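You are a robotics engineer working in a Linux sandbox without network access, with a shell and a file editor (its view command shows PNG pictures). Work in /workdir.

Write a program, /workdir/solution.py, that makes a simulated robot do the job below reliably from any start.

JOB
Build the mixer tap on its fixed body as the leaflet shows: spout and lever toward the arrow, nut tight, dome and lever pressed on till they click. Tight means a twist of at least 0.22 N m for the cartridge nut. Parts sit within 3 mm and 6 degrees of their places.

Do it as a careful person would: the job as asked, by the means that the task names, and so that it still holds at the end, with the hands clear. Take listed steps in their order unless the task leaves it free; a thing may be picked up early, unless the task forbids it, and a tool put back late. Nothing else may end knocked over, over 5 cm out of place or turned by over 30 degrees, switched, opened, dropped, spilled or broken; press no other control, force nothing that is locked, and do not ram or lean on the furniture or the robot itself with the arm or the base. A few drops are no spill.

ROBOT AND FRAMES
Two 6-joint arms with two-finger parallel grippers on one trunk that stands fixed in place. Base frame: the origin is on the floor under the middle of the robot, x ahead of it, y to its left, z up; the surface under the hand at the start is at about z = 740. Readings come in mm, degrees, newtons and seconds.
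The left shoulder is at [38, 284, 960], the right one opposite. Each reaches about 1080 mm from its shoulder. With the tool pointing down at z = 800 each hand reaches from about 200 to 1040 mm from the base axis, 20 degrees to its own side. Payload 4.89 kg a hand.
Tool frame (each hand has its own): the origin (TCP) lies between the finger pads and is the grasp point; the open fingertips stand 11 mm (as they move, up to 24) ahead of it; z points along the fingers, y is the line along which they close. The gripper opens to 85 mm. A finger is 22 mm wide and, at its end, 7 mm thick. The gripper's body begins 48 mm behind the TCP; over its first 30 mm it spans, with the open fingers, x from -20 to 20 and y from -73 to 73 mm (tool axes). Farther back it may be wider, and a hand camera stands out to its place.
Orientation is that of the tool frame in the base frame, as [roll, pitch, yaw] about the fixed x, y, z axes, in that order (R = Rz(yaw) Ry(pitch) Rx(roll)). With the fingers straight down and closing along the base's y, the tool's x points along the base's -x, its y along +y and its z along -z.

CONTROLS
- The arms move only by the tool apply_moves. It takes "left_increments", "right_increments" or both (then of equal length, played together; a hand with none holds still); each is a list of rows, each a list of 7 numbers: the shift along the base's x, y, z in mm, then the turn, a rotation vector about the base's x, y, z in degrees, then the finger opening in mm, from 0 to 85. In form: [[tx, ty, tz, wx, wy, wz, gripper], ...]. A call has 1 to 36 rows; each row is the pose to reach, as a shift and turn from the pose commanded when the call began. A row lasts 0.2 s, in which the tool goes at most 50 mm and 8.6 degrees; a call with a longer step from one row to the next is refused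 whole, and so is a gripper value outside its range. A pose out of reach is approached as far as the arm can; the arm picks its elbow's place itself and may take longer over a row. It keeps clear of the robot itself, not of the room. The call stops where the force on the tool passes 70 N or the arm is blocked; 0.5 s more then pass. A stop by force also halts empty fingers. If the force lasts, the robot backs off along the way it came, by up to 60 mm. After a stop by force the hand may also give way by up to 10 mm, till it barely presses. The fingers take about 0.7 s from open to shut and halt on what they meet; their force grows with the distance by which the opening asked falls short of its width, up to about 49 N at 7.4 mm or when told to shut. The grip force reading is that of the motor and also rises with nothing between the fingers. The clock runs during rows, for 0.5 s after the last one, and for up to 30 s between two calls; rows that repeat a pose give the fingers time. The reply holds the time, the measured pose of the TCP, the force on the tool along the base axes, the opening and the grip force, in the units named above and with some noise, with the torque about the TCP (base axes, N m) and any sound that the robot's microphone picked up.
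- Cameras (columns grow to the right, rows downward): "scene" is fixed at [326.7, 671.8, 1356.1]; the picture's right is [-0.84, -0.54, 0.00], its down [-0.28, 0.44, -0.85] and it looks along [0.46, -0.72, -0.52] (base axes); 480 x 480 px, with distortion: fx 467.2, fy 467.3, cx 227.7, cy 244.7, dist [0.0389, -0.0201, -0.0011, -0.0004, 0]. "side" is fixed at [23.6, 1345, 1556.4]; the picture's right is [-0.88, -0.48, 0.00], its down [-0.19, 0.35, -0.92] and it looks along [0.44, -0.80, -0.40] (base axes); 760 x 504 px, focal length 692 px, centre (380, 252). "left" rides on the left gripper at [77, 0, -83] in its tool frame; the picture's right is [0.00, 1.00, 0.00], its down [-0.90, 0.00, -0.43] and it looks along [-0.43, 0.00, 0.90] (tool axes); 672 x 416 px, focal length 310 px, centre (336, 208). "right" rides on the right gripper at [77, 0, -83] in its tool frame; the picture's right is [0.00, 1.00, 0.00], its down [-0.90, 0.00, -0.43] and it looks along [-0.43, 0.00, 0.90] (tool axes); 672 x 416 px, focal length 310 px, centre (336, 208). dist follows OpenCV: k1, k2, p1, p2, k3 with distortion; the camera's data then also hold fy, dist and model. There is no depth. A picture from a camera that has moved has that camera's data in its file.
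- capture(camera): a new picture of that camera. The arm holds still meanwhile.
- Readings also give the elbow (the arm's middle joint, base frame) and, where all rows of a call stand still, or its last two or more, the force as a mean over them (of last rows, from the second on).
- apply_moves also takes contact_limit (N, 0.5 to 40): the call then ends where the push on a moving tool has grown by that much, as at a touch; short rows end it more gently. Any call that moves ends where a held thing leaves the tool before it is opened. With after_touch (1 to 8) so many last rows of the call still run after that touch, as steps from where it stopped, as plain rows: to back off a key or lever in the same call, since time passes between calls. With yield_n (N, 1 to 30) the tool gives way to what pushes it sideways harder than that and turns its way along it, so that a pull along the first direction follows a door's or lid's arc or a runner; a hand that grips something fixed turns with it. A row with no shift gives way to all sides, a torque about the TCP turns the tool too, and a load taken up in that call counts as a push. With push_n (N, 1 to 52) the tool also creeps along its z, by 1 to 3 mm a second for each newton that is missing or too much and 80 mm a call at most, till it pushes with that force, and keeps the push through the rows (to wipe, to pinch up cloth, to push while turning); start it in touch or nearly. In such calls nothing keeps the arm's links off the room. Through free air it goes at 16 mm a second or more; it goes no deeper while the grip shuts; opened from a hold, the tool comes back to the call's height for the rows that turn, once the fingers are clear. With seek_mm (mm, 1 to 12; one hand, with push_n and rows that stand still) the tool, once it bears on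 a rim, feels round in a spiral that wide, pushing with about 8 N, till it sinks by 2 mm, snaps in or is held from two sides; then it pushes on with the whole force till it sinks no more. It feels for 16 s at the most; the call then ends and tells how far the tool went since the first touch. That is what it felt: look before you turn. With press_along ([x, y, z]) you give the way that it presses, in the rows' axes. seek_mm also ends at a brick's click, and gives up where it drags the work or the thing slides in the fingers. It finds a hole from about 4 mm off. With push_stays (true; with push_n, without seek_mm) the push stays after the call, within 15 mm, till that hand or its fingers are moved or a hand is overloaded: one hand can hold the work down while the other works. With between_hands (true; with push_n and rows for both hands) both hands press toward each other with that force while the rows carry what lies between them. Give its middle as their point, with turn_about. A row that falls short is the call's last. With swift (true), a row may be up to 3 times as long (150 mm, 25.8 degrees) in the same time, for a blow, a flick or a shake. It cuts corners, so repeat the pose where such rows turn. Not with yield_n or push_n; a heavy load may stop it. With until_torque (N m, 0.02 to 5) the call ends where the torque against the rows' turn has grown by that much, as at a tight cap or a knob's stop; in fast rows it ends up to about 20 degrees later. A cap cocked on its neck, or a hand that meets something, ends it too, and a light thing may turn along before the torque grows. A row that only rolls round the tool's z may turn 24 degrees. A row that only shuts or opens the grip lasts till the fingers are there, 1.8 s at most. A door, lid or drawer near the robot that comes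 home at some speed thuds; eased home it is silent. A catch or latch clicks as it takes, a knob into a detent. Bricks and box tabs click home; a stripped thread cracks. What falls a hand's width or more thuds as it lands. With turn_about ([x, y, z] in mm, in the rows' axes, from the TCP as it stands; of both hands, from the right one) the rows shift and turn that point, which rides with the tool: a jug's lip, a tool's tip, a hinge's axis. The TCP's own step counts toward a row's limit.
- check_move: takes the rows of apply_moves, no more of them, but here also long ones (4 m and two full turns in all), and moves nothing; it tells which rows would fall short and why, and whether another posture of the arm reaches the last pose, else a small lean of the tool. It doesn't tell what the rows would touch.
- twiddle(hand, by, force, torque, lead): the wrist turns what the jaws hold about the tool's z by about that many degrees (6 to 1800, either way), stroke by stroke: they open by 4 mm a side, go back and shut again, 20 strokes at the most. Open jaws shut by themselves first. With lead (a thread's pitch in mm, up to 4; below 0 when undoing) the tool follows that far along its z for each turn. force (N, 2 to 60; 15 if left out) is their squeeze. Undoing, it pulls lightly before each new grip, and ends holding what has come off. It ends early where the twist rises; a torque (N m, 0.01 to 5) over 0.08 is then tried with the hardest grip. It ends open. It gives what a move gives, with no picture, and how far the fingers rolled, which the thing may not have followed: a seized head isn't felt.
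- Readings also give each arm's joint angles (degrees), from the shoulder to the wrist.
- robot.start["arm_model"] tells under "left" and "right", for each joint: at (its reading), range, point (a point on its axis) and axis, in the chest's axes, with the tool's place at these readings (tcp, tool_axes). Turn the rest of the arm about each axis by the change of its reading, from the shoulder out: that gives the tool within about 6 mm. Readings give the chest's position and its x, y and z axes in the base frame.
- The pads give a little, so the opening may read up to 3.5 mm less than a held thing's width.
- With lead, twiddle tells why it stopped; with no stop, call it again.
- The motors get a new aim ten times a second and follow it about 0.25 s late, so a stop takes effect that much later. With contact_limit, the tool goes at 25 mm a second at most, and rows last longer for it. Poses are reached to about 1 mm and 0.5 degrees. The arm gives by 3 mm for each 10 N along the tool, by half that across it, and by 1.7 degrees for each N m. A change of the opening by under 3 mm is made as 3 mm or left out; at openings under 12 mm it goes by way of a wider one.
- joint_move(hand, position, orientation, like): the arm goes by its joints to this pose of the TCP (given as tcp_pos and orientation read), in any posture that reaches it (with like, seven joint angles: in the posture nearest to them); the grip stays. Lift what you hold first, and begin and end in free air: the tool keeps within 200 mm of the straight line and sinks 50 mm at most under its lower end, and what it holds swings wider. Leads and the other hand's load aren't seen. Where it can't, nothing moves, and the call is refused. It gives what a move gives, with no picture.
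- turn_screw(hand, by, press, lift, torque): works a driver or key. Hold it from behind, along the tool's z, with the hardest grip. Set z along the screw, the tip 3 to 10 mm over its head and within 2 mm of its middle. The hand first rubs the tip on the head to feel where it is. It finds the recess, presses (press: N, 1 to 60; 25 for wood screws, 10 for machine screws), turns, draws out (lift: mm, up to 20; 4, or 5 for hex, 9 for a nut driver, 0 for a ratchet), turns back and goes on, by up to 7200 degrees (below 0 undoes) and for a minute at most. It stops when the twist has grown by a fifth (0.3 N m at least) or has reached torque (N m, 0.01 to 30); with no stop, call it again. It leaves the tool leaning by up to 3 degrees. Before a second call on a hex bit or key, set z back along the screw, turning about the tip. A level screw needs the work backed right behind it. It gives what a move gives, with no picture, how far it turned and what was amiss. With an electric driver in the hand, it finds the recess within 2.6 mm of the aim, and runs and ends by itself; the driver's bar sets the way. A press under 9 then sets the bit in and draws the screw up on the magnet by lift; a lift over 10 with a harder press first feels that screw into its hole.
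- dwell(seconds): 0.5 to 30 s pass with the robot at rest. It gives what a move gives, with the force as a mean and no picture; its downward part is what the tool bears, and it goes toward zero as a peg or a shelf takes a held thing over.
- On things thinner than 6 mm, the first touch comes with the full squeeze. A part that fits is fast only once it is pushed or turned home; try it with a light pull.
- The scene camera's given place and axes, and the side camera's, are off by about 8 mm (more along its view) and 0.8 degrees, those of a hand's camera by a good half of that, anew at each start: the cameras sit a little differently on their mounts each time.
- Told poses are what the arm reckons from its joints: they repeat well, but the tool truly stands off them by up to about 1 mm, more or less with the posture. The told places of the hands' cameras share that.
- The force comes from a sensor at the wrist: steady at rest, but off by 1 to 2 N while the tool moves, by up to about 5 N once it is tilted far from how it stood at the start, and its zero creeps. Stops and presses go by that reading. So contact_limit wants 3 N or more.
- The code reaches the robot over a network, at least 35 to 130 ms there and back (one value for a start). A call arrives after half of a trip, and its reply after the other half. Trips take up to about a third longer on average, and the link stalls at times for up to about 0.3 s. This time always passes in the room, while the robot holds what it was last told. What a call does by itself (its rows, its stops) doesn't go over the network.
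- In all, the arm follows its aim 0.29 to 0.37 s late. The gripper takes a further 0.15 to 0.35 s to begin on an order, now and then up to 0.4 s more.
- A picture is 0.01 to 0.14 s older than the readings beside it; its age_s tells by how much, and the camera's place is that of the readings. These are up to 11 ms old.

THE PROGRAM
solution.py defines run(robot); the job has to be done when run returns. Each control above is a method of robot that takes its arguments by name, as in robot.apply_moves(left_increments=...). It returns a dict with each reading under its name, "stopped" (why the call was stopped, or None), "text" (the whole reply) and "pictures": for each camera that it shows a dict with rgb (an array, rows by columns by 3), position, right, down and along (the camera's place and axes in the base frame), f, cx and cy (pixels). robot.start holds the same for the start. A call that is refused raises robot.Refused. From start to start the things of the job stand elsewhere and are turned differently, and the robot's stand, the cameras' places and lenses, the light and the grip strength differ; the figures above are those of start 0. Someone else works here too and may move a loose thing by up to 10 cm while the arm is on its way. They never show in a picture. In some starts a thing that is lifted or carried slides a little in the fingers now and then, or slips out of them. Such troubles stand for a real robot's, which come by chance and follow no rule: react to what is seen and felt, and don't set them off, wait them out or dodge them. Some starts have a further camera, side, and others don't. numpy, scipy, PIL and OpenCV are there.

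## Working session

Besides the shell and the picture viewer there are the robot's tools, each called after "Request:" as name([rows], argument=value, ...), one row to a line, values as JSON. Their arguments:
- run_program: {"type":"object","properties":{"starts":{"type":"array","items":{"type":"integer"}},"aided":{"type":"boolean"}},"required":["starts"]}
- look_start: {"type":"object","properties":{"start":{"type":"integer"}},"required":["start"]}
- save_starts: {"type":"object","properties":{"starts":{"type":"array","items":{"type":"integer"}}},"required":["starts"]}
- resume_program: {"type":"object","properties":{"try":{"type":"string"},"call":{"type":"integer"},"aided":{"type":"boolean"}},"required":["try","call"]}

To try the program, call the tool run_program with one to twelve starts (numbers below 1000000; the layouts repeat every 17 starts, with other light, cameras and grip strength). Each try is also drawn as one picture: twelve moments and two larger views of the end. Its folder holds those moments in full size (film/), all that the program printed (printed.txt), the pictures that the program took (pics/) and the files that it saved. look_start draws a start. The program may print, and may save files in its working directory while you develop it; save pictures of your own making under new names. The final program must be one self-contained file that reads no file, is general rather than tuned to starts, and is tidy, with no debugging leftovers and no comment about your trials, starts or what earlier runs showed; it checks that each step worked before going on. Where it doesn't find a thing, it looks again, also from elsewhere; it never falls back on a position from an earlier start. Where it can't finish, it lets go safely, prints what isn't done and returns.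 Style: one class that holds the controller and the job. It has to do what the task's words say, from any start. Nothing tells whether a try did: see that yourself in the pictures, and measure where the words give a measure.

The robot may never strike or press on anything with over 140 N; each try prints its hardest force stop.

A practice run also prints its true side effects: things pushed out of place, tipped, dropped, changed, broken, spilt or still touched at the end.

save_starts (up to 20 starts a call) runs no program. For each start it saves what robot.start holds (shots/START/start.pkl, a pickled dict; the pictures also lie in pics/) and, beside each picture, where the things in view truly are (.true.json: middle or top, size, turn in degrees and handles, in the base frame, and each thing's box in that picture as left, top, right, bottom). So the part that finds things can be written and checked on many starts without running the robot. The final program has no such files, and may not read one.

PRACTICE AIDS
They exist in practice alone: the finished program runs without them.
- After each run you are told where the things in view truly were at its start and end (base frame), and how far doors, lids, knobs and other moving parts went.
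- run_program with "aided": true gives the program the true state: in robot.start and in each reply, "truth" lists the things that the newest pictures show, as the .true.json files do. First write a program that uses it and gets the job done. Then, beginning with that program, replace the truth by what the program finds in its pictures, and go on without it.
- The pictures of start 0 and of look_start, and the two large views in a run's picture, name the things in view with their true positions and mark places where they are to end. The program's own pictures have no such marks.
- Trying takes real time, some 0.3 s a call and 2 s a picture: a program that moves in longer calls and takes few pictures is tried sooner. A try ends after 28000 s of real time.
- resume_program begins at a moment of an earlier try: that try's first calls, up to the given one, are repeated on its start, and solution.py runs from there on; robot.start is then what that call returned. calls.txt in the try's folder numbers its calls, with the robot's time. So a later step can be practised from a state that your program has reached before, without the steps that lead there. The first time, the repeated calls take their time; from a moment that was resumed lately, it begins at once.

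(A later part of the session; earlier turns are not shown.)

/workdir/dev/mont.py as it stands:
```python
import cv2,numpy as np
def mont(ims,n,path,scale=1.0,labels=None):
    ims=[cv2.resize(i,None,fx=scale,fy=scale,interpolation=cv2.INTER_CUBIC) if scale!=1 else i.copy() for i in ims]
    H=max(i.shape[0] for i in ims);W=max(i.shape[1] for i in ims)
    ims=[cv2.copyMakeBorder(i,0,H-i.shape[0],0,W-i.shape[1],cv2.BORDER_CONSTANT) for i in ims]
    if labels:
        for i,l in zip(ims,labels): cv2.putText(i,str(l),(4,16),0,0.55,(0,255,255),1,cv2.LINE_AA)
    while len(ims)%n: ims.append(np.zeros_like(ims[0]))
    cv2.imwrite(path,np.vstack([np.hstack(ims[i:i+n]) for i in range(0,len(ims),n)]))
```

```bash
cd /workdir; sed -n 1,330p dev/p2.py
```

```text
class TapBuilder:
    """The robot's controls, what is known of the table, and the steps of the job."""

    def __init__(self, robot):
        self.robot, self.state = robot, robot.start
        self.opening, self.skew = dict.fromkeys(SIDE, 85.), dict.fromkeys(SIDE, np.zeros(6))
        self.mount, self.wood = {}, dict.fromkeys(SIDE, 0.)
        self.body, self.fixtures, self.loose, self.built = None, {}, {}, {}
        self.holder = self.held = self.in_hand = None
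        self.doubted, self.troubles, self.clicked = [], 0, False

    # Controls

    def call(self, control, **arguments):
        """Runs a control and tells whether it ran to its end."""
        self.state = getattr(self.robot, control)(**arguments)
        self.clicked |= any(word in str(self.state.get('heard')) for word in ('snap', 'click'))
        if self.holder and self.width(self.holder) < PARTS[self.held]['width'] - 3.5:
            name, self.holder, self.held = self.held, None, None
            raise RuntimeError(f'the {name} left the fingers')
        return not self.state['stopped']

    def rows(self, hand, steps, **options):
        rows = [[*map(float, step), float(self.opening[hand])] for step in steps]
        return self.call('apply_moves', **{hand + '_increments': rows}, **options)

    def tool(self, hand):
        axes = Rotation.from_euler('xyz', self.state[hand + '_orientation'], degrees=True).as_matrix()
        return nudged(pose(self.state[hand + '_tcp_pos'], axes), self.skew[hand])

    def width(self, hand):
        return self.state[hand + '_gripper_width']

    def force(self, hand):
        self.rows(hand, np.zeros((3, 6)))
        return np.array(self.state[hand + '_force'])

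    def grip(self, hand, opening):
        if abs(opening - self.opening[hand]) > 1:
            self.opening[hand] = np.clip(opening, 0, 85)
            self.rows(hand, np.zeros((3, 6)))

    def release(self):
        hand, name, self.holder, self.held = self.holder, self.held, None, None
        self.grip(hand, PARTS[name]['width'] + 16)

    def shift(self, hand, step, pace=10., **options):
        """A short straight move, by a shift or a shift and turn, at so many mm a row."""
        step = np.r_[step, 0, 0, 0][:6]
        count = int(min(max(size(step[:3]) / pace, size(step[3:]) / 5), 34)) + 1
        return self.rows(hand, [step * min(k / count, 1) for k in range(1, count + 2)], **options)

    def push(self, force, rows=10):
        """Pushes along the left tool's z, and tells how far it sank."""
        before = self.tool('left')[2, 3]
        self.rows('left', np.zeros((rows, 6)), push_n=force)
        return before - self.tool('left')[2, 3]

    def look(self, hand):
        picture = self.robot.capture(camera=hand)['pictures'][hand]
        U, _, V = np.linalg.svd(np.array([picture[axis] for axis in ('right', 'down', 'along')]).T)
        tool = pose(picture['position'], U @ V) @ inv(CAMERA)
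        self.skew[hand] = self.skew[hand] + step_to(self.tool(hand), tool)
        view = dict(tool=tool, f=picture['f'], centre=np.array([picture['cx'], picture['cy']]) - .5,
                    image=np.sqrt(picture['rgb'].astype(np.float32) / 255 + .02), hues=hues(picture['rgb']),
                    fingers=moved(fingers(self.width(hand)), tool))
        return self.developed(hand, view)

    def developed(self, hand, view, margin=5):
        view = dict(view, T=view['tool'] @ self.mount.get(hand, CAMERA), colours=colour_maps(view['hues'] - self.wood[hand]))
        return dict(view, free=free_pixels(view, margin))

    # Moving about

    def scene(self, without=None):
        """Everything that stands on the table."""
        parts = [moved(PARTS[name]['shape'], T) for name, T in {**self.loose, **self.built}.items()
                 if name not in (without, self.held)]
        return sum([*self.fixtures.values(), *parts], [])

    def travel(self, hand, goal):
        """Goes to a tool pose, or as far above it as keeps the hand and its load clear of the scene."""
        points = np.vstack(hand_skin(round(self.width(hand))))
        if self.holder == hand:
            points = np.vstack([points, place(self.in_hand, skin(PARTS[self.held]['shape'], 3))])
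        heights = np.maximum(widened(height_map(self.scene()), 14), 780 if self.holder else 815)
        wide = widened(heights, 40)
        path = route(hand, self.tool(hand), goal, 25)
        need = np.array([T[2, 3] + max(0, 12 - gap_under(place(T, points), heights),
                                       60 - gap_under(posture(hand, T)[2], wide)) for T in path])
        apart = np.abs(np.arange(len(path)) - np.arange(len(path))[:, None])
        levels = (need - 20 * np.maximum(apart - 1, 0)).max(1)
        levels = np.minimum(levels, np.where(apart[-1] < 2, need.max(), np.inf))
        lift = levels[0] - path[0][2, 3]
        if lift > 3 and not self.shift(hand, lift * Z):
            raise RuntimeError(f'the {hand} hand was stopped as it rose')
        start, path = self.tool(hand), [raised(T, z - T[2, 3]) for T, z in zip(path, levels)][1:]
        path += [raised(path[-1], z - levels[-1]) for z in np.linspace(levels[-1], need[-1], 3)]
        while path:
            stretch, path = path[:20], path[20:]
            if not self.rows(hand, [step_to(start, T) for T in stretch]):
                raise RuntimeError(f'the {hand} hand was stopped on its way')
            start = stretch[-1]

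    def park(self, hand):
        if size(self.tool(hand)[:3, 3] - PARKED[hand]) > 20:
            self.travel(hand, pointing_down(PARKED[hand]))

    def use(self, hand, opening):
        """Gets the other hand out of the way, and opens this one in free air."""
        self.park('left' if hand == 'right' else 'right')
        if abs(opening - self.opening[hand]) > 1:
            self.travel(hand, self.tool(hand))
            self.grip(hand, opening)

    def clear_poses(self, name, T, options):
        """Of options (cost, hand, tool pose), the cheapest that is in reach and leaves the hand most room."""
        width, around = PARTS[name]['width'], height_map(self.scene(name))
        own = widened(height_map(moved(PARTS[name]['shape'], T)), 4) if T is not None else TABLE
        maps = {margin: widened(around, margin) for margin in (2, 6, 10, 50)}
        (open_fingers, body), shut_fingers = hand_skin(round(width) + 20), hand_skin(round(width))[0]
        ranked = [(cost + extra, margin, hand, tool) for cost, hand, tool in options
                  for margin, extra in ((10, 0), (6, 15), (2, 60))]
        for _, margin, hand, tool in sorted(ranked, key=lambda option: option[0]):
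            _, reached, arm = posture(hand, tool)
            if not (reached and posture(hand, raised(tool, 90))[1] and gap_under(arm, maps[50]) > 58):
                continue
            heights = np.maximum(maps[margin], own)
            if (gap_under(place(tool, open_fingers), heights) > -.5 and gap_under(place(tool, body), heights) > 8
                    and gap_under(place(tool, shut_fingers), maps[max(margin - 4, 2)]) > (-.5 if T is not None else -9)):
                return hand, tool
        raise RuntimeError(f'no hand has room at the {name}')

    # Looking

    def survey(self, hand, offset):
        """Views of the table from all round. The first good set also calibrates the camera."""
        self.use(hand, 85)
        views = []
        for x, y, z, yaw, lean in SURVEY[hand]:
            self.travel(hand, pointing_down(offset + (x, y, z), yaw, lean))
            views.append(self.look(hand))
        if hand not in self.mount:
            mount, mismatch = calibrate([self.developed(hand, view, 24) for view in views], CAMERA)
            if mismatch > 1:
                raise RuntimeError(f'the {hand} camera could not be calibrated')
            self.mount[hand] = mount
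            self.wood[hand] = np.median([view['hues'][10:240:4, 100:570:4] for view in views], (0, 1, 2))
        return [self.developed(hand, view) for view in views]

    def map_table(self):
        """Finds the fixtures and the parts that are still loose, each time from somewhat other places."""
        offset = turn(140 * self.troubles * Z) @ X * 25 * (self.troubles > 0)
        views = self.survey('right', offset) + self.survey('left', offset)
        slices = functools.cache(functools.partial(level_slice, views))
        if self.body is None:
            self.body = find_body(views, slices)
        peg = candidates(views, slices, PEG, [(pose(TABLE * Z), CELLS)], range(0, 360, 5))[0][1]
        self.fixtures.update(block=moved(BLOCK + BRACKETS, self.body), body=moved(BODY, self.body), peg=moved(PEG, peg),
                             leaflet=moved(LEAFLET, find_leaflet(views, slices)))
        self.loose = {}
        self.loose = find_parts(views, slices, [name for name in PARTS if name not in self.built],
                                sum([self.fixtures[key] for key in ('block', 'body', 'peg', 'leaflet')], []),
                                self.fixtures['body'], self.doubted)
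        rings = np.array([T[:3, 3] for name, T in self.loose.items() if 'ring' in name and abs(T[2, 3] - RAILS) < 1.5])
        if len(rings) == 3:
            along = np.linalg.svd(rings - rings.mean(0))[2][0]
            self.fixtures['rest'] = moved(REST, pose(rings.mean(0), turn(heading(along) * Z)))

    def track(self, name, views):
        """Measures a loose part again from close by."""
        shape, T, others = PARTS[name]['shape'], self.loose[name], self.scene(name)
        steps = [(0, 0, 0, 0, 0, yaw) for yaw in {'cartridge': (0, 22, 45, 67), 'nut': (0, 15)}.get(name, [0])]
        T, quality = best_fit(views, shape, T, steps, FREE if name == 'spout' else FLAT, others)
        if quality < .3 or colour_share(views[-1:], moved(shape, T), others) < .25:
            self.doubted.append((name, T[:3, 3]))
            raise RuntimeError(f'the {name} is not where it was seen')
        self.loose[name] = T

    def find_lug(self):
        """Looks at each side of the cartridge in turn, to tell which one has the lug."""
        at, views = self.loose['cartridge'][:3, 3], []
        bearing = posture('left', pointing_down(at))[0]
        self.travel('left', pointing_down(at + 105 * Z, bearing))
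        self.track('cartridge', [self.look('left')])
        rolls = sorted(wrap(heading(self.loose['cartridge'][:3, 0]) - bearing + np.arange(4) * 90))
        for roll in rolls:
            self.travel('left', pointing_down(at + 105 * Z, bearing + np.clip(roll, -ROLL, ROLL)))
            views.append(self.look('left'))
        self.track('cartridge', views)
        sides = [self.loose['cartridge'] @ pose(axes=turn(yaw * Z)) for yaw in (0, 90, 180, 270)]
        evidence = [lug_evidence(max(views, key=lambda view: local(T, view['T'][:3, 3])[0]), T) for T in sides]
        if max(evidence) < .08:
            raise RuntimeError("the cartridge's lug was not seen")
        self.loose['cartridge'] = sides[np.argmax(evidence)]

    def measure_hold(self, view):
        """Measures how the part lies in the fingers, and tells whether the view showed it."""
        to_tool = inv(view['tool'])
        view = dict(view, T=to_tool @ view['T'], tool=np.eye(4), fingers=moved(view['fingers'], to_tool))
        shape, others, slack = PARTS[self.held]['shape'], moved(self.scene(), to_tool), (2, 1, .3, .05, 3, 3)
        T, quality = fit([view], shape, self.in_hand, slack, others=others)
        if quality < .45:
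            steps = [(x, 0, z, 0, tilt, 0) for x, z, tilt in itertools.product((-4, 0, 4), (-4, 0, 4), (-12, 0, 12))]
            T, quality = best_fit([view], shape, self.in_hand, steps, slack, others)
        if quality > .3:
            self.in_hand = T
        return quality > .3

    def measure_tap(self, views):
        """Measures where the tap's axis stands as the left hand sees it."""
        inner = [name for name in self.built if name in ('cartridge', 'nut', 'dome')]
        shape = BODY + sum([moved(PARTS[name]['shape'], inv(self.body) @ self.built[name]) for name in inner], [])
        others = sum([moved(PARTS[name]['shape'], T) for name, T in self.built.items() if name not in inner], [])
        T = self.body
        for view in views:
            load = moved(PARTS[self.held]['shape'], view['tool'] @ self.in_hand) if self.held else []
            view['fingers'] = view['fingers'][:2 * len(FINGER)] + load
        T, quality = fit(views, shape, T, (3, 3, .02, .01, .01, .01), (4, 2.5, 1.5, 1.5), others)
        if quality > .25 and size(T[:3, 3] - self.body[:3, 3]) < 4:
            self.built = {name: T @ inv(self.body) @ seat for name, seat in self.built.items()}
            self.body = T

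    def view_of_tap(self):
        self.use('left', 85)
        self.travel('left', pointing_down(self.body[:3, 3] + (-45, 0, 130)))
        view = self.look('left')
        self.measure_tap([view])
        return view

    # Taking and putting down

    def seat(self, name, in_hand=None):
        """The pose of a part on the tap. A round part is turned so that the hand stands at ease."""
        part = PARTS[name]
        if part['aim'] is not None:
            return self.body @ pose(part['seat'] * Z, turn(part['aim'] * Z))
        return pose(self.body[:3, 3] + part['seat'] * Z, turn(-yaw_of(inv(in_hand)) * Z))

    def plan_grip(self, name):
        """The hand and tool pose to take a part with, and whether it can be mounted from that grip."""
        part, T, options, direct = PARTS[name], self.loose[name], [], []
        leans = (0, 8, -8, 16, -16, 24, -24, 32, -32)
        for hand, yaw, lean, tips in itertools.product(SIDE, part['yaws'], leans, part['tips']):
            grip = grip_pose(part, yaw, lean, tips)
            cost = abs(lean) + 20 * part['tips'].index(tips) + abs(wrap(yaw_of(T @ grip) - 50 * self.troubles)) / 40
            if part['yaws'] is ENDWISE:
                cost += abs(wrap(2 * yaw)) / 8 + 3 * ((abs(wrap(yaw)) < 90) == (name == 'lever'))
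            if hand == 'left' and lean == 0 and posture(hand, self.seat(name, inv(grip)) @ grip)[1]:
                options.append((cost, hand, T @ grip))
                direct.append(options[-1][2])
            else:
                options.append((cost + 70, hand, T @ grip))
        hand, tool = self.clear_poses(name, T, options)
        return hand, tool, any(tool is option for option in direct)

    def take(self, name):
        """Grips a part, and tells whether it can be mounted from this grip."""
        part, views = PARTS[name], []
        hand, tool, direct = self.plan_grip(name)
        if name == 'cartridge' and direct:
            self.use('left', part['width'] + 20)
            self.find_lug()
            hand, tool, direct = self.plan_grip(name)
        self.use(hand, part['width'] + 20)
        self.travel(hand, tool)
        if name == 'cartridge' and not direct or name == 'nut':
            self.track(name, [self.look(hand)])
            hand, tool, still_direct = self.plan_grip(name)
            direct = still_direct and (direct or name == 'nut')
            self.use(hand, part['width'] + 20)
            self.travel(hand, tool)
        grip = inv(self.loose[name]) @ tool
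        for height in (None, 0):
            views.append(self.look(hand))
            self.follow_up(name, views)
            step = step_to(self.tool(hand), self.loose[name] @ grip)
            if height is None:
                self.shift(hand, step * (1, 1, 0, 1, 1, 1))
                step = step * (0, 0, 1, 0, 0, 0)
            if (size(step[:3]) > .8 or size(step[3:]) > 1) and not self.shift(hand, step, 5, contact_limit=6):
                if size(step_to(self.tool(hand), self.loose[name] @ grip)[:3]) > 3:
                    raise RuntimeError(f'the hand met something on its way down to the {name}')
        self.grip(hand, part['width'] - (6 if 'ring' in name else 10))
        if abs(self.width(hand) - part['width']) > 2:
            self.doubted.append((name, self.loose[name][:3, 3]))
            self.grip(hand, part['width'] + 20)
            raise RuntimeError(f'the fingers did not shut on the {name}')
        self.holder, self.held, self.in_hand = hand, name, inv(grip)
        return direct

    def follow_up(self, name, views):
        shape, T, others = PARTS[name]['shape'], self.loose[name], self.scene(name)
        T, quality = fit(views[-1:], shape, T, (2, 2, .3, .3, .3, 2) if name == 'spout' else FLAT, (9, 6, 4, 2.5, 1.5), others)
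        if quality < .3 or colour_share(views[-1:], moved(shape, T), others) < .25:
            self.doubted.append((name, T[:3, 3]))
            raise RuntimeError(f'the {name} is not where it was seen')
        self.loose[name] = T

    def put_down(self):
        """Sets the held part on a free place of the table, in easy reach of the left hand."""
        hand, name = self.holder, self.held
        self.travel(hand, self.tool(hand))
        self.measure_hold(self.look(hand))
        now, shape = self.tool(hand) @ self.in_hand, PARTS[name]['shape']
        lie = pose(SPOUT_LIES[0][0] * Z, turn(SPOUT_LIES[0][1] * Y)) if name == 'spout' else pose(TABLE * Z)
        room, points = distance_transform_edt(height_map(self.scene()) <= TABLE) * CELL, skin(shape, 12)
        options = []
        for x, y, yaw in itertools.product(range(460, 721, 20), range(-180, 421, 20), range(-90, 91, 30)):
            T = pose((x, y, 0), turn((heading(now[:3, 0]) + yaw) * Z)) @ lie
            free = room[cell_of(place(T, points))].min()
            if free > 25 and np.hypot(x - 60, y - 420) < 860 and place(T, points)[:, 0].min() > 420:
                options.append((size(T[:3, 3] - now[:3, 3]) / 20 + abs(yaw) / 10 - min(free, 75), hand, T @ inv(self.in_hand)))
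        tool = self.clear_poses(name, None, options)[1]
        self.travel(hand, tool)
        step = step_to(self.tool(hand), tool)
        if self.shift(hand, step + np.r_[8 * Z, 0, 0, 0], 5, contact_limit=5):
            self.shift(hand, -12 * Z, 1.5, contact_limit=4)
        self.loose[name] = tool @ self.in_hand
        self.release()

    # Mounting

    def present(self, name, miss):
        """Holds the part over the tap, in line with it."""
        goal = raised(self.seat(name, self.in_hand), 94 - PARTS[name]['seat']) @ inv(self.in_hand)
        self.travel('left', goal @ pose((-40, 40, 0)))
        views = []
```

```bash
cd /workdir; sed -n 330,700p dev/p2.py; cat dev/p3.py; cat dev/lg.py
```

```text
        views = []
        for _ in range(2):
            views.append(self.look('left'))
            if not self.measure_hold(views[-1]):
                raise RuntimeError(f'the {name} does not lie right in the fingers')
            self.measure_tap(views)
            goal = pose(miss) @ raised(self.seat(name, self.in_hand), 94 - PARTS[name]['seat']) @ inv(self.in_hand)
            if len(views) == 1:
                self.travel('left', goal)
        self.shift('left', step_to(self.tool('left'), goal) * (1, 1, 0, 1, 1, 1))

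    def height_left(self, name):
        """How far the held part has yet to go down till it bears, or till the hand can follow no farther."""
        part, tool = PARTS[name], self.tool('left')
        seat = self.body[2, 3] + part['seat']
        return min((tool @ self.in_hand)[2, 3] - seat - part['proud'],
                   tool[2, 3] - tip(part['width']) - seat - 1.5, tool[2, 3] - self.body[2, 3] - 42)

    def lower(self, name):
        """Lowers the part gently, giving way to what guides it, and tells whether it got there."""
        unloaded = self.force('left')
        for _ in range(6):
            if self.height_left(name) < 1 or self.shift('left', -self.height_left(name) * Z, 4, contact_limit=5):
                break
            before = self.height_left(name)
            if before < 1:
                break
            self.shift('left', -3 * Z, 1)
            force = self.force('left') - unloaded
            if size(force[:2]) > 2.5:
                self.shift('left', .15 * force * (1, 1, 0))
            elif before - self.height_left(name) < .7:
                break
        seen = self.measure_hold(self.look('left'))
        T = self.tool('left') @ self.in_hand
        return seen and self.height_left(name) < 3 and size(T[:2, 3] - self.body[:2, 3]) < 3 and tilt_of(T) < 7

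    def set_on(self, name):
        for miss in (0 * X, 0 * X):
            self.present(name, miss)
            if self.lower(name):
                return
        raise RuntimeError(f'the {name} does not go on')

    def push_home(self):
        """Pushes the cartridge in till more force takes it no deeper."""
        force = 16
        for _ in range(14):
            if self.push(force) < .5:
                if force > 50 or force > 25 and self.height_left('cartridge') < 2 - PARTS['cartridge']['proud']:
                    break
                force = min(force + 9, 52)
        self.shift('left', .3 * max(self.force('left')[2], 0) * Z)

    def tighten(self):
        """Screws the nut down till the twist reaches the torque."""
        for _ in range(4):
            self.call('twiddle', hand='left', by=900, force=20, torque=NUT_TORQUE, lead=NUT_LEAD)
            self.opening['left'] = self.width('left')
            if 'torque' in str(self.state['stopped']):
                return
        raise RuntimeError('the nut does not come tight')

    def press_on(self, name):
        """Presses the dome or the lever down with the fingertips till it clicks."""
        opening, top = (30, 28) if name == 'dome' else (14, 24.5)
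        self.use('left', opening)
        goal = raised(pose(self.built[name][:3, 3], self.tool('left')[:3, :3]), top + tip(opening) + 8)
        goal = pointing_down(goal[:3, 3], yaw_of(goal))
        self.travel('left', goal)
        if self.shift('left', step_to(self.tool('left'), goal), 4, contact_limit=5):
            self.shift('left', -12 * Z, 1.5, contact_limit=4)
        for force in (15, 24, 33, 42, 52, 52):
            if self.clicked:
                return
            self.push(force, 8)
        if not self.clicked:
            raise RuntimeError(f'the {name} does not click')

    def offset_on_tap(self, name):
        """How far a part stands above its seat and is turned from it, as a picture shows."""
        view, seat = self.view_of_tap(), self.built[name]
        steps = [(0, 0, z, 0, 0, 0) for z in (0, 5)]
        T, quality = best_fit([view], PARTS[name]['shape'], seat, steps, (.1, .1, 9, .1, .1, 9), self.scene(name))
        return (T[2, 3] - seat[2, 3], wrap(heading(T[:3, 0]) - heading(seat[:3, 0]))) if quality > .25 else (np.inf, 0)

    def mount_part(self, name):
        for _ in range(3):
            if name not in self.loose:
                raise RuntimeError(f'the {name} was not found')
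            if self.take(name):
                break
            self.put_down()
        else:
            raise RuntimeError(f'the left hand cannot take the {name}')
        self.clicked = False
        self.set_on(name)
        if name == 'cartridge':
            self.push_home()
        self.built[name] = self.seat(name, self.in_hand)
        del self.loose[name]
        if name == 'nut':
            self.push(6, 4)
            self.holder = self.held = None
            self.tighten()
        else:
            self.release()
        if name in ('dome', 'lever'):
            self.press_on(name)
        self.offset_on_tap(name)

    def build(self):
        mapped = False
        for name in PARTS:
            for _ in range(3):
                try:
                    if not mapped:
                        self.map_table()
                    mapped = True
                    self.mount_part(name)
                    break
                except RuntimeError as trouble:
                    print(f'Trying again: {trouble}.')
                    self.troubles, mapped = self.troubles + 1, False
                    if self.holder:
                        self.put_down()
                    if name in self.built:
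                        break
            else:
                print('Not done:', name)
                break
        for hand in SIDE:
            self.park(hand)


def run(robot):
    TapBuilder(robot).build()


# ---- development only ----
import pickle, time, sys
np.set_printoptions(suppress=True, linewidth=220, precision=2)
import builtins
OUT = open('log.txt', 'w')
def print(*a):
    builtins.print(*a, file=OUT, flush=True)
    if str(a[0]).startswith(('Try', 'Not', 'END')): builtins.print(*a)
LOG = []; CUR = {'n': 0, 'b': None}
def P(T): return f"({T[0,3]:.1f},{T[1,3]:.1f},{T[2,3]:.1f}|t{tilt_of(T) if T[2,2]>0 else 180-tilt_of(T):.1f} y{heading(T[:3,0]):.1f})"
_fit = fit
def fit(views, shape, T, slack, reaches=(6, 4, 2.5, 1.5, 1.5), others=()):
    R, q = _fit(views, shape, T, slack, reaches, others)
    who = sys._getframe(1).f_code.co_name
    if who == '<listcomp>': who = sys._getframe(3).f_code.co_name
    if who not in ('candidates', 'find_body'):
        LOG.append(dict(who=who, views=[{k: v[k] for k in ('T', 'tool', 'f', 'centre', 'fingers', 'n', 'wood')} for v in views], shape=shape, T0=T, T=R, q=q, slack=slack, others=others, held=CUR['b'].held))
        CUR['fits'] = CUR.get('fits', []) + [(q, who, [v['n'] for v in views], step_to(T, R), R)]
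    return R, q
def flush():
    F = CUR.pop('fits', [])
    if F:
        q, who, n, d, R = max(F, key=lambda f: f[0]); print(f'   {who} x{len(F)} pic{n} q{q:.2f} d{d} -> {P(R)}')
_cs = colour_share
def colour_share(*a):
    c = _cs(*a); flush(); print(f'   colour {c:.2f}'); return c
_le = lug_evidence
def lug_evidence(*a):
    c = _le(*a); print(f'   lug {c:.2f}'); return c
class Dev(TapBuilder):
    def look(self, hand):
        v = super().look(hand); CUR['n'] += 1; v['n'] = CUR['n']; return v
    def developed(self, hand, view, margin=5):
        return dict(super().developed(hand, view, margin), wood=self.wood[hand])
    def call(self, control, **a):
        hand = a.get('hand') or ('left' if 'left_increments' in a else 'right')
        try: return super().call(control, **a)
        finally:
            CUR['calls'] = CUR.get('calls', 0) + 1
            s = self.state; opt = {k: v for k, v in a.items() if not k.endswith('increments')}
            if self.held == 'spout': print('     spout', s[hand+'_tcp_pos'], s[hand+'_grasp_force'], s[hand+'_force'], s[hand+'_wrist_torque'])
            if s['stopped'] or s.get('heard') or 'push_n' in opt or control != 'apply_moves':
                print(f"   [{CUR['calls'] + CUR['n']}] {hand} {opt} {s[hand+'_tcp_pos']} F{s[hand+'_force']} w{self.width(hand)} {s.get('heard') or ''} {s.get('fingers rolled','')} {(s['stopped'] or '')[:75]}")
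    def force(self, hand):
        f = super().force(hand); print('   force', f, 'z', self.state[hand + '_tcp_pos'][2]); return f
def traced(name):
    f = getattr(TapBuilder, name)
    def g(self, *a):
        if name in ('take', 'put_down', 'present', 'map_table', 'press_on'): print(f"{name} {a[:1]} [{CUR.get('calls', 0) + CUR['n']}] t={self.state['time_s']:.0f} cpu={time.process_time():.0f}")
        try: r = f(self, *a)
        finally: flush()
        if name == 'plan_grip': print(f'   plan {r[0]} {P(r[1])} direct={r[2]}')
        if name == 'lower': print(f'   lower {r} left {self.height_left(a[0]):.1f} at {P(self.tool("left") @ self.in_hand)}')
        if name == 'take': print(f'   shut w{self.width(self.holder)} f{self.state[self.holder + "_grasp_force"]}')
        if name == 'put_down': print('   down', P(self.tool('left')), P(self.tool('right')))
        if name == 'offset_on_tap': print(f'   ON TAP {a[0]} {np.array(r)}')
        if name == 'map_table': print('   body', P(self.body), *[f'{k}{P(T)}' for k, T in self.loose.items()])
        return r
    setattr(Dev, name, g)
for _n in ('take', 'put_down', 'present', 'map_table', 'press_on', 'plan_grip', 'lower', 'offset_on_tap', 'measure_hold', 'measure_tap', 'track'): traced(_n)
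def run(robot):
    CUR['b'] = b = Dev(robot)
    try: b.build()
    finally:
        print(f"END t={b.state['time_s']:.0f} cpu={time.process_time():.0f} pics={CUR['n']} troubles={b.troubles}")
        pickle.dump(dict(log=LOG, mount=b.mount, wood=b.wood), open('log.pkl', 'wb'))
import sys,time,pickle,glob,json
exec(open('/workdir/dev/p1.py').read()+open('/workdir/dev/p1b.py').read())
from mont import mont
np.set_printoptions(suppress=True, linewidth=200, precision=2)
def P(T): return f"({T[0,3]:.1f},{T[1,3]:.1f},{T[2,3]:.1f}|t{tilt_of(T) if T[2,2]>0 else 180-tilt_of(T):.1f} y{heading(T[:3,0]):.1f})"
class Run:
    def __init__(s,tag):
        s.d=glob.glob(f'/workdir/runs/{tag}')[0] if '_' in tag else sorted(glob.glob(f'/workdir/runs/*_start{tag}'))[-1]
        D=pickle.load(open(s.d+'/log.pkl','rb')); s.log,s.mount,s.wood=D['log'],D['mount'],D['wood']
        s.pics=[p for p in sorted(glob.glob(s.d+'/pics/*.png'),key=lambda p:int(p.split('/')[-1].split('_')[0])) if not p.split('/')[-1].startswith('000_')]
    def rgb(s,n): return cv2.imread(s.pics[n-1])[:,:,::-1]
    def view(s,v):
        rgb=s.rgb(v['n']); v=dict(v,rgb=rgb,hues=hues(rgb),image=np.sqrt(rgb.astype(np.float32)/255+.02),colours=colour_maps(hues(rgb)-v['wood']))
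        v['free']=free_pixels(dict(v,fingers=v['fingers'][:8]),5); return v
    def raw(s,n,w=85):
        j=json.load(open(s.pics[n-1][:-3]+'json')); h='left' if 'left' in s.pics[n-1].split('/')[-1] else 'right'
        U,_,V=np.linalg.svd(np.array([j[a] for a in('right','down','along')]).T); tool=pose(j['position'],U@V)@inv(CAMERA)
        return s.view(dict(n=n,tool=tool,T=tool@s.mount[h],f=j['f'],centre=np.array([j['cx'],j['cy']])-.5,fingers=moved(fingers(w),tool),wood=s.wood[h]))
    def best(s,n,who=None):
        c=[e for e in s.log if e['views'][-1]['n']==n and (who is None or who in e['who'])]
        return max(c,key=lambda e:e['q'])
def overlay(v,shape,T,others=(),scale=2,pad=25,dots=True):
    sh=moved(shape,T); eye=v['T'][:3,3]; pts,al=outline(sh,2,eye); k=visible(v,pts,sh+list(others)); pts,al=pts[k],al[k]
    uv=project(v,pts if len(pts) else T[None,:3,3]); lo=np.maximum(uv.min(0)-pad,0).astype(int); hi=(uv.max(0)+pad).astype(int)
    im=cv2.resize((255*(v['rgb'][lo[1]:hi[1],lo[0]:hi[0],::-1]/255.)**.8).astype(np.uint8),None,fx=scale,fy=scale,interpolation=cv2.INTER_CUBIC)
    if dots and len(pts):
        nr=unit(project(v,pts+.1*al)-uv)[:,::-1]*(1,-1); o,c=nearest_edges(v['image'],uv,nr,1.5)
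        for p,oo,cc in zip(uv,o,c):
            q=((p-lo+.5)*scale-.5)*4; cv2.circle(im,(int(q[0]),int(q[1])),4,(0,255,0) if abs(oo)<.7 and cc>.4 else (0,0,255),-1,cv2.LINE_AA,2)
    return im
if __name__=='__main__':
    # lg.py START scale ncols  n[:who] | rN ...
    ims=[];lab=[]; r=Run(sys.argv[1]); sc=float(sys.argv[2])
    for a in sys.argv[4:]:
        if a[0]=='s': r=Run(a[1:]); continue
        if a[0]=='r': ims.append(cv2.resize(r.rgb(int(a[1:]))[:,:,::-1],None,fx=sc/2,fy=sc/2)); lab.append(a); continue
        n,_,who=a.partition(':'); e=r.best(int(n),who or None)
        for v in e['views']: ims.append(overlay(r.view(v),e['shape'],e['T'],e['others'],sc)); lab.append(f"{v['n']} q{e['q']:.2f}")
    mont(ims,int(sys.argv[3]),'/tmp/a.png',1,lab)
```

```bash
cd /workdir; ls runs | tail -20; cat runs/020_start53/log.txt | grep -v '     spout' | cut -c1-220 | head -150; ls runs/020_start53
```

```text
008_start49
008_start50
009_start35
010_start35
011_start35
012_start35
013_start35
014_start35
015_start35
016_start35
017_start35
018_start35
019_start51
019_start52
020_start53
020_start54
020_start55
020_start56
020_start57
020_start58
map_table () [0] t=0 cpu=1
   body (724.2,219.2,778.0|t0.0 y89.8) lower slip ring(685.6,-86.5,761.0|t0.0 y0.0) upper slip ring(659.7,-5.5,761.0|t0.0 y0.0) nut(872.8,179.9,740.0|t0.0 y13.2) base ring(632.8,74.6,761.0|t0.0 y-0.0) lever(874.4,390.1,7
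take ('base ring',) [40] t=82 cpu=52
   plan left (632.8,74.6,777.6|t0.0 y120.0) direct=True
   follow_up x1 pic[18] q0.62 d[-0.01 -0.67  0.   -0.   -0.   -0.  ] -> (632.8,73.9,761.0|t0.0 y-0.0)
   colour 0.74
   follow_up x1 pic[19] q0.52 d[ 0.14  0.24 -0.    0.    0.   -0.01] -> (633.0,74.1,761.0|t0.0 y-0.0)
   colour 0.86
   shut w58.0 f34.0
present ('base ring',) [48] t=127 cpu=53
   measure_hold x1 pic[20] q0.69 d[ 1.2  -0.06 -0.18 -0.   -0.68 -0.06] -> (1.2,-0.1,16.4|t0.7 y119.9)
   measure_tap x1 pic[20] q0.67 d[ 0.3   0.09  0.   -0.    0.   -0.  ] -> (724.5,219.3,778.0|t0.0 y89.8)
   measure_hold x1 pic[21] q0.71 d[ 0.13  0.04 -0.12  0.   -0.02  0.  ] -> (1.3,-0.0,16.3|t0.7 y119.9)
   measure_tap x1 pic[20, 21] q0.66 d[ 0.06 -0.03  0.   -0.   -0.   -0.  ] -> (724.6,219.3,778.0|t0.0 y89.8)
   force [ 0.5  0.3 -0.9] z 890.2
   measure_hold x1 pic[22] q0.70 d[ 0.27  0.05 -0.03 -0.    1.12  0.03] -> (1.6,0.0,16.3|t0.4 y120.0)
   lower True left 0.1 at (724.1,219.4,803.8|t0.8 y60.0)
   measure_tap x1 pic[23] q0.74 d[ 1.09  0.06  0.    0.   -0.   -0.  ] -> (725.6,219.3,778.0|t0.0 y89.8)
   best_fit x2 pic[23] q0.61 d[ 0.    0.    0.43 -0.    0.   -0.  ] -> (725.6,219.3,778.4|t0.0 y60.0)
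   ON TAP base ring [ 0.43 -0.  ]
take ('lower slip ring',) [64] t=152 cpu=55
   plan left (685.6,-86.5,778.4|t0.0 y110.0) direct=True
   follow_up x1 pic[24] q0.62 d[-1.8  -1.77  0.   -0.    0.   -0.  ] -> (683.8,-88.3,761.0|t0.0 y-0.0)
   colour 0.98
   follow_up x1 pic[25] q0.64 d[ 0.21 -0.12  0.01 -0.01 -0.   -0.01] -> (684.0,-88.4,761.0|t0.0 y-0.0)
   colour 0.98
   shut w53.2 f26.0
present ('lower slip ring',) [73] t=169 cpu=56
   measure_hold x1 pic[26] q0.69 d[ 0.14  0.14 -0.08 -0.   -1.03 -0.02] -> (0.1,0.1,17.3|t1.0 y110.0)
   measure_tap x1 pic[26] q0.67 d[-1.09  0.1   0.   -0.    0.    0.  ] -> (724.5,219.4,778.0|t0.0 y89.8)
   measure_hold x1 pic[27] q0.67 d[-0.1   0.03 -0.12 -0.    0.51 -0.05] -> (0.0,0.2,17.2|t0.5 y109.9)
   measure_tap x1 pic[26, 27] q0.63 d[-0.07 -0.01  0.   -0.    0.    0.  ] -> (724.5,219.4,778.0|t0.0 y89.8)
   force [ 0.5  0.2 -0.3] z 890.7
   measure_hold x1 pic[28] q0.71 d[ 1.18 -0.09 -0.04 -0.    2.07 -0.02] -> (1.2,0.1,17.2|t1.6 y109.9)
   lower True left 0.4 at (723.4,219.4,803.2|t2.1 y70.3)
   measure_tap x1 pic[29] q0.71 d[ 0.8   0.13  0.    0.   -0.   -0.  ] -> (725.3,219.6,778.0|t0.0 y89.8)
   best_fit x2 pic[29] q0.65 d[-0.    0.   -5.79  0.   -0.    0.  ] -> (725.3,219.6,785.2|t0.0 y70.1)
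   ON TAP lower slip ring [-0.79  0.  ]
take ('spout',) [89] t=195 cpu=57
   plan left (665.3,399.7,785.0|t18.8 y56.6) direct=True
   follow_up x1 pic[30] q0.62 d[ 0.18 -0.34  0.16 -0.04  0.11 -0.46] -> (672.4,409.7,748.8|t18.7 y-123.9)
   colour 0.46
   follow_up x1 pic[31] q0.59 d[-0.05  0.06  0.6  -0.08  0.08  0.53] -> (672.3,409.7,749.4|t18.6 y-123.4)
   colour 0.13
Trying again: the spout is not where it was seen.
map_table () [97] t=210 cpu=58
   body (725.3,219.6,778.0|t0.0 y89.8) upper slip ring(659.3,-5.5,761.0|t0.0 y0.0) nut(872.9,179.8,740.0|t0.0 y12.7) lever(874.6,390.0,740.0|t0.0 y-80.5) dome(853.9,47.0,740.0|t0.0 y-0.0) cartridge(888.2,-74.9,740.0|t0.0
take ('spout',) [141] t=301 cpu=97
   plan left (665.5,399.7,785.4|t18.7 y-123.4) direct=True
   follow_up x1 pic[49] q0.63 d[-0.28  0.52 -0.11 -0.19  0.12 -0.49] -> (671.9,410.5,748.9|t18.4 y-123.9)
   colour 0.72
   follow_up x1 pic[50] q0.56 d[-0.79 -1.12  0.54 -0.26  0.04  0.12] -> (671.2,409.4,749.4|t18.2 y-123.7)
   colour 0.77
   shut w53.2 f41.1
present ('spout',) [151] t=350 cpu=98
   measure_hold x1 pic[51] q0.61 d[-2.67  0.01 -0.1  -0.   -6.72  0.05] -> (-2.7,0.0,38.3|t6.7 y0.0)
   measure_tap x1 pic[51] q0.68 d[-1.15 -0.54 -0.   -0.   -0.    0.  ] -> (724.1,219.0,778.0|t0.0 y89.8)
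   measure_hold x1 pic[52] q0.68 d[ 0.07  0.12 -0.19  0.   -0.41 -0.12] -> (-2.6,0.1,38.1|t7.1 y-0.1)
   measure_tap x1 pic[51, 52] q0.72 d[ 0.04 -0.    0.   -0.   -0.    0.  ] -> (724.2,219.0,778.0|t0.0 y89.8)
   force [ 0.3 -0.3 -3.7] z 910.7
   measure_hold x1 pic[53] q0.68 d[ 0.98  0.2   0.02 -0.    0.91 -0.12] -> (-1.6,0.3,38.1|t6.2 y-0.2)
   lower True left 1.9 at (724.9,220.8,791.9|t1.2 y90.2)
   measure_tap x1 pic[54] q0.67 d[ 1.43  0.38  0.   -0.   -0.   -0.  ] -> (725.6,219.4,778.0|t0.0 y89.8)
   best_fit x2 pic[54] q0.36 d[ 0.   -0.   -1.93  0.    0.01 -0.48] -> (725.6,219.4,788.1|t0.0 y89.3)
   ON TAP spout [-1.93 -0.48]
take ('upper slip ring',) [167] t=380 cpu=100
   plan left (659.3,-5.5,778.4|t0.0 y-70.0) direct=True
   follow_up x1 pic[55] q0.60 d[-1.56 -0.67  0.    0.    0.    0.  ] -> (657.8,-6.2,761.0|t0.0 y0.0)
   colour 0.96
   follow_up x1 pic[56] q0.64 d[-0.03 -0.    0.    0.    0.    0.01] -> (657.8,-6.2,761.0|t0.0 y0.0)
   colour 0.93
   shut w53.2 f26.1
present ('upper slip ring',) [175] t=396 cpu=100
   measure_hold x1 pic[57] q0.71 d[ 0.65  0.03  0.02 -0.   -0.06 -0.  ] -> (0.6,0.0,17.4|t0.1 y-70.0)
   measure_tap x1 pic[57] q0.62 d[-0.62 -0.04 -0.    0.    0.    0.  ] -> (725.0,219.4,778.0|t0.0 y89.8)
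   measure_hold x1 pic[58] q0.65 d[-0.27  0.12  0.06  0.    0.48 -0.04] -> (0.4,0.1,17.5|t0.4 y-70.0)
   measure_tap x1 pic[57, 58] q0.62 d[-0.59  0.24 -0.   -0.   -0.    0.  ] -> (724.4,219.6,778.0|t0.0 y89.8)
   force [ 0.4  0.  -0.3] z 890.7
   measure_hold x1 pic[59] q0.67 d[ 0.55  0.24 -0.06  0.    0.17 -0.01] -> (0.9,0.4,17.4|t0.6 y-70.1)
   lower True left 0.2 at (723.4,219.6,844.7|t0.3 y-110.2)
   measure_tap x1 pic[60] q0.68 d[ 1.12 -0.16  0.   -0.   -0.   -0.  ] -> (725.5,219.4,778.0|t0.0 y89.8)
   best_fit x2 pic[60] q0.71 d[-0.    0.01 -1.95 -0.   -0.   -0.  ] -> (725.5,219.4,838.1|t0.0 y-109.9)
   ON TAP upper slip ring [-1.95 -0.  ]
take ('cartridge',) [191] t=419 cpu=102
   plan right (888.7,-74.6,819.1|t8.0 y-148.1) direct=False
   best_fit x4 pic[61] q0.52 d[ 0.2   0.4  -0.   -0.   -0.   -2.37] -> (888.4,-74.5,740.0|t0.0 y-105.5)
   colour 0.90
   plan right (888.5,-73.9,819.1|t8.0 y-105.5) direct=False
   follow_up x1 pic[62] q0.51 d[-0.37  0.24 -0.    0.    0.    5.01] -> (888.0,-74.2,740.0|t0.0 y-100.5)
   colour 0.84
   follow_up x1 pic[63] q0.54 d[-0.43  0.01 -0.    0.   -0.01  5.35] -> (887.6,-74.2,740.0|t0.0 y-95.1)
   colour 0.83
   shut w9.2 f43.4
put_down () [205] t=446 cpu=103
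   measure_hold x1 pic[64] q0.68 d[-0.78  0.2   0.04 -0.   -1.64 -0.79] -> (10.8,0.2,78.3|t6.4 y-0.8)
   [211] right {'contact_limit': 4} [559.8, -157.7, 819.1] F[-0.2, -1.0, 0.6] w8.8   stopped in row 9 (right hand): the force on the tool changed by as much as 
   down (479.6,479.6,1029.7|t0.2 y-179.7) (560.1,-157.7,819.0|t6.4 y-94.9)
take ('cartridge',) [212] t=461 cpu=104
   plan left (560.0,-160.0,817.8|t0.0 y-94.4) direct=True
   best_fit x4 pic[65] q0.79 d[-1.93 -1.61 -0.    0.   -0.   -0.01] -> (558.1,-161.6,740.0|t0.0 y-94.4)
   colour 0.80
   best_fit x4 pic[66, 67, 68, 69] q0.66 d[-0.22  0.24  0.    0.   -0.   18.  ] -> (557.9,-161.4,740.0|t0.0 y-9.4)
   colour 0.87
   lug -0.18
   lug -0.15
   lug 0.43
   lug -0.15
   plan left (557.9,-161.4,817.8|t0.0 y-99.4) direct=True
   follow_up x1 pic[70] q0.80 d[-0.11  0.43  0.    0.   -0.    3.95] -> (557.7,-160.9,740.0|t0.0 y174.5)
   colour 0.87
   follow_up x1 pic[71] q0.76 d[-0.18  0.21  0.    0.   -0.    0.28] -> (557.6,-160.7,740.0|t0.0 y174.8)
   colour 0.80
   shut w8.8 f44.2
present ('cartridge',) [234] t=506 cpu=107
   measure_hold x1 pic[72] q0.77 d[-0.64 -0.19  0.03  0.   -1.34 -0.49] -> (-0.6,-0.2,77.8|t1.3 y89.5)
   measure_tap x1 pic[72] q0.68 d[-1.41  0.05  0.    0.   -0.    0.  ] -> (724.1,219.5,778.0|t0.0 y89.8)
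   measure_hold x1 pic[73] q0.84 d[ 0.43  0.12  0.04 -0.    1.16 -0.67] -> (-0.2,-0.1,77.9|t0.2 y88.8)
   measure_tap x1 pic[72, 73] q0.66 d[ 0.02  0.03  0.    0.   -0.   -0.  ] -> (724.1,219.5,778.0|t0.0 y89.8)
   force [ 0.   0.1 -1. ] z 950.1
   measure_hold x1 pic[74] q0.72 d[-0.12 -0.02 -0.01 -0.   -0.85  0.06] -> (-0.3,-0.1,77.8|t1.0 y88.9)
   lower True left 0.4 at (723.8,219.5,841.4|t0.7 y179.9)
   [245] left {'push_n': 16} [725.6, 218.9, 906.5] F[-1.9, 1.5, 10.3] w8.8   
   [246] left {'push_n': 16} [725.2, 219.1, 900.5] F[-0.2, 2.6, 14.6] w8.8   
   [247] left {'push_n': 16} [725.2, 219.2, 900.5] F[-1.0, 2.5, 17.0] w8.8   
   [248] left {'push_n': 25} [725.2, 219.2, 900.5] F[-2.5, 2.8, 24.5] w8.8   
   [249] left {'push_n': 34} [725.1, 219.2, 900.4] F[-4.5, 3.4, 34.3] w8.8   
   force [-4.6  3.4 34.5] z 900.4
   measure_tap x1 pic[75] q0.70 d[ 1.37 -0.32  0.    0.   -0.    0.  ] -> (725.5,219.2,778.0|t0.0 y89.8)
   best_fit x2 pic[75] q0.70 d[-0.   -0.03 -0.22  0.02 -0.   -0.7 ] -> (725.5,219.2,821.8|t0.0 y179.1)
   ON TAP cartridge [-0.22 -0.7 ]
take ('nut',) [257] t=549 cpu=109
   plan left (872.9,179.8,763.9|t0.0 y-122.3) direct=True
   best_fit x2 pic[76] q0.71 d[-0.17  0.8   0.    0.   -0.    1.22] -> (872.8,180.6,740.0|t0.0 y14.0)
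   colour 0.96
   plan left (872.8,180.6,763.9|t0.0 y-121.0) direct=True
   follow_up x1 pic[77] q0.71 d[-0.08  0.3   0.    0.   -0.    0.41] -> (872.7,180.9,740.0|t0.0 y14.4)
   colour 0.97
   follow_up x1 pic[78] q0.69 d[ 0.07  0.4   0.    0.   -0.   -0.05] -> (872.8,181.2,740.0|t0.0 y14.3)
   colour 0.98
   shut w49.2 f44.0
present ('nut',) [268] t=567 cpu=110
   measure_hold x1 pic[79] q0.72 d[ 0.94  0.16 -0.15 -0.   -0.63  0.17] -> (0.9,0.2,23.7|t0.6 y-134.8)
   measure_tap x1 pic[79] q0.66 d[-0.78  0.16  0.   -0.    0.    0.  ] -> (724.7,219.4,778.0|t0.0 y89.8)
   measure_hold x1 pic[80] q0.72 d[ 0.08 -0.04 -0.14  0.   -0.   -0.11] -> (1.0,0.1,23.6|t0.6 y-134.9)
   measure_tap x1 pic[79, 80] q0.67 d[ 0.   -0.03  0.   -0.    0.    0.  ] -> (724.7,219.3,778.0|t0.0 y89.8)
   force [-0.1  0.6 -0.9] z 929.0
   [277] left {'contact_limit': 5} [726.5, 219.0, 878.8] F[-0.5, 0.8, 0.3] w49.2   stopped in row 14 (left hand): the force on the tool changed by as much as 
   measure_hold x1 pic[81] q0.76 d[ 0.17  0.03 -0.16 -0.   -0.26  0.2 ] -> (1.2,0.1,23.5|t0.9 y-134.7)
   lower True left 0.4 at (724.2,219.5,854.4|t0.5 y-45.4)
   [279] left {'push_n': 6} [726.5, 219.0, 878.8] F[-1.8, 0.9, 6.2] w49.2   
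calls.txt
film
film.png
log.pkl
log.txt
pics
printed.txt
solution.py
```

```bash
cd /workdir; cat dev/t_lay.py; python dev/t_lay.py 2>&1 | cut -c1-260 | head -40; cat dev/data.py; cat dev/tr.py
```

```text
from tr import *
B=pickle.load(open('body.pkl','rb'))
for s in range(17):
    V,tr=survey(s)
    print(s,'body',B[s][:2].round(),' '.join(f"{n[:5]}({T[0,3]:.0f},{T[1,3]:.0f},{T[2,3]:.0f}"+(f";{np.degrees(np.arctan2(T[1,0],T[0,0])):.0f}" if n in('spout','lever','cartridge') else '')+(f";t{np.degrees(np.arccos(T[2,2])):.0f}" if n=='spout' else '')+')' for n,T in sorted(truths(tr),key=lambda a:a[0])), ' '.join(f"{t['name'][-4:]}({t['centre'][0]:.0f},{t['centre'][1]:.0f};{t['yaw']:.0f})" for t in tr if t['name'] not in NM))
Traceback (most recent call last):
  File "/workdir/dev/t_lay.py", line 2, in <module>
    B=pickle.load(open('body.pkl','rb'))
                  ~~~~^^^^^^^^^^^^^^^^^
FileNotFoundError: [Errno 2] No such file or directory: 'body.pkl'
from vis import *
import pickle, glob
np.set_printoptions(suppress=True, linewidth=200, precision=2)
from cal import fmask
from core import draw
from mont import mont
_q,_X=pickle.load(open('/workdir/dev/pad.pkl','rb'))
def mount(s,h):
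    x=_X[(34+s%17-34)*2+'LR'.index(h)]
    return pose(CAMERA_AT+x[:3],turn(x[3:])@CAMERA_AXES)
def toolpose(p):
    R=np.array([p['right'],p['down'],p['along']]).T; U,_,V=np.linalg.svd(R); R=U@V
    return pose(p['position'],R)@np.linalg.inv(pose(CAMERA_AT,CAMERA_AXES))
def mk(p,M):
    free=fmask(); free[:4]=0; free[:,:4]=0; free[:,-4:]=0
    return dict(T=toolpose(p)@M,f=p['f'],centre=np.array([p['cx'],p['cy']])-.5,rgb=p['rgb'],image=np.sqrt(p['rgb'].astype(np.float32)/255+.02),free=free,tool=toolpose(p))
def survey(s):
    v=pickle.load(open(glob.glob(f'/workdir/runs/00[78]_start{34+s%17}/views.pkl')[0],'rb'))
    truth={}
    for p in v.values():
        for t in p['truth']: truth[t['name'],tuple(t['centre'])]=t
    return {k:mk(p,mount(s,k[0])) for k,p in v.items()},list(truth.values())
def show(dbg,path='/tmp/a.png',scale=4,n=4,pad=12,last=None):
    ims=[]
    for view,uv,normal,o,c,tr in dbg[-(last or 0):]:
        lo=np.maximum(uv.min(0)-pad,0).astype(int); hi=(uv.max(0)+pad).astype(int)
        im=cv2.resize((255*(view['rgb'][lo[1]:hi[1],lo[0]:hi[0],::-1]/255.)**.8).astype(np.uint8),None,fx=scale,fy=scale,interpolation=cv2.INTER_CUBIC)
        for p,oo,cc,t in zip(uv,o,c,tr):
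            q=((p-lo+.5)*scale-.5)*4
            cv2.circle(im,(int(q[0]),int(q[1])),4,((0,255,0) if t==1 else (255,255,0)) if abs(oo)<.7 and cc>.03 else ((0,0,255) if t==1 else (255,0,255)),-1,cv2.LINE_AA,2)
        ims.append(im)
    if path: mont(ims,n,path)
    return ims
from data import *
NM={'base ring':'base ring','slip ring':'slip ring','swivel spout':'spout','tap cartridge':'cartridge','cartridge nut':'nut','dome cover':'dome','tap lever':'lever'}
def tpose(t):
    n=NM[t['name']]; c=np.array(t['centre']); yaw=t['yaw']
    if n=='spout':
        R=turn(Z*(yaw+180))@turn(Y*t['tilt']); return pose(c-R@[79.5,0,47],R)
    if n=='lever': R=turn(Z*(yaw+180)); return pose(c-R@[44,0,19.3],R)
    if n=='cartridge': R=turn(Z*(yaw-90)); return pose(c-R@[1.4,0,35],R)
    return pose(c-[0,0,t['size'][2]/2],turn(Z*yaw))
def truths(tr): return [(NM[t['name']],tpose(t)) for t in tr if t['name'] in NM]
```

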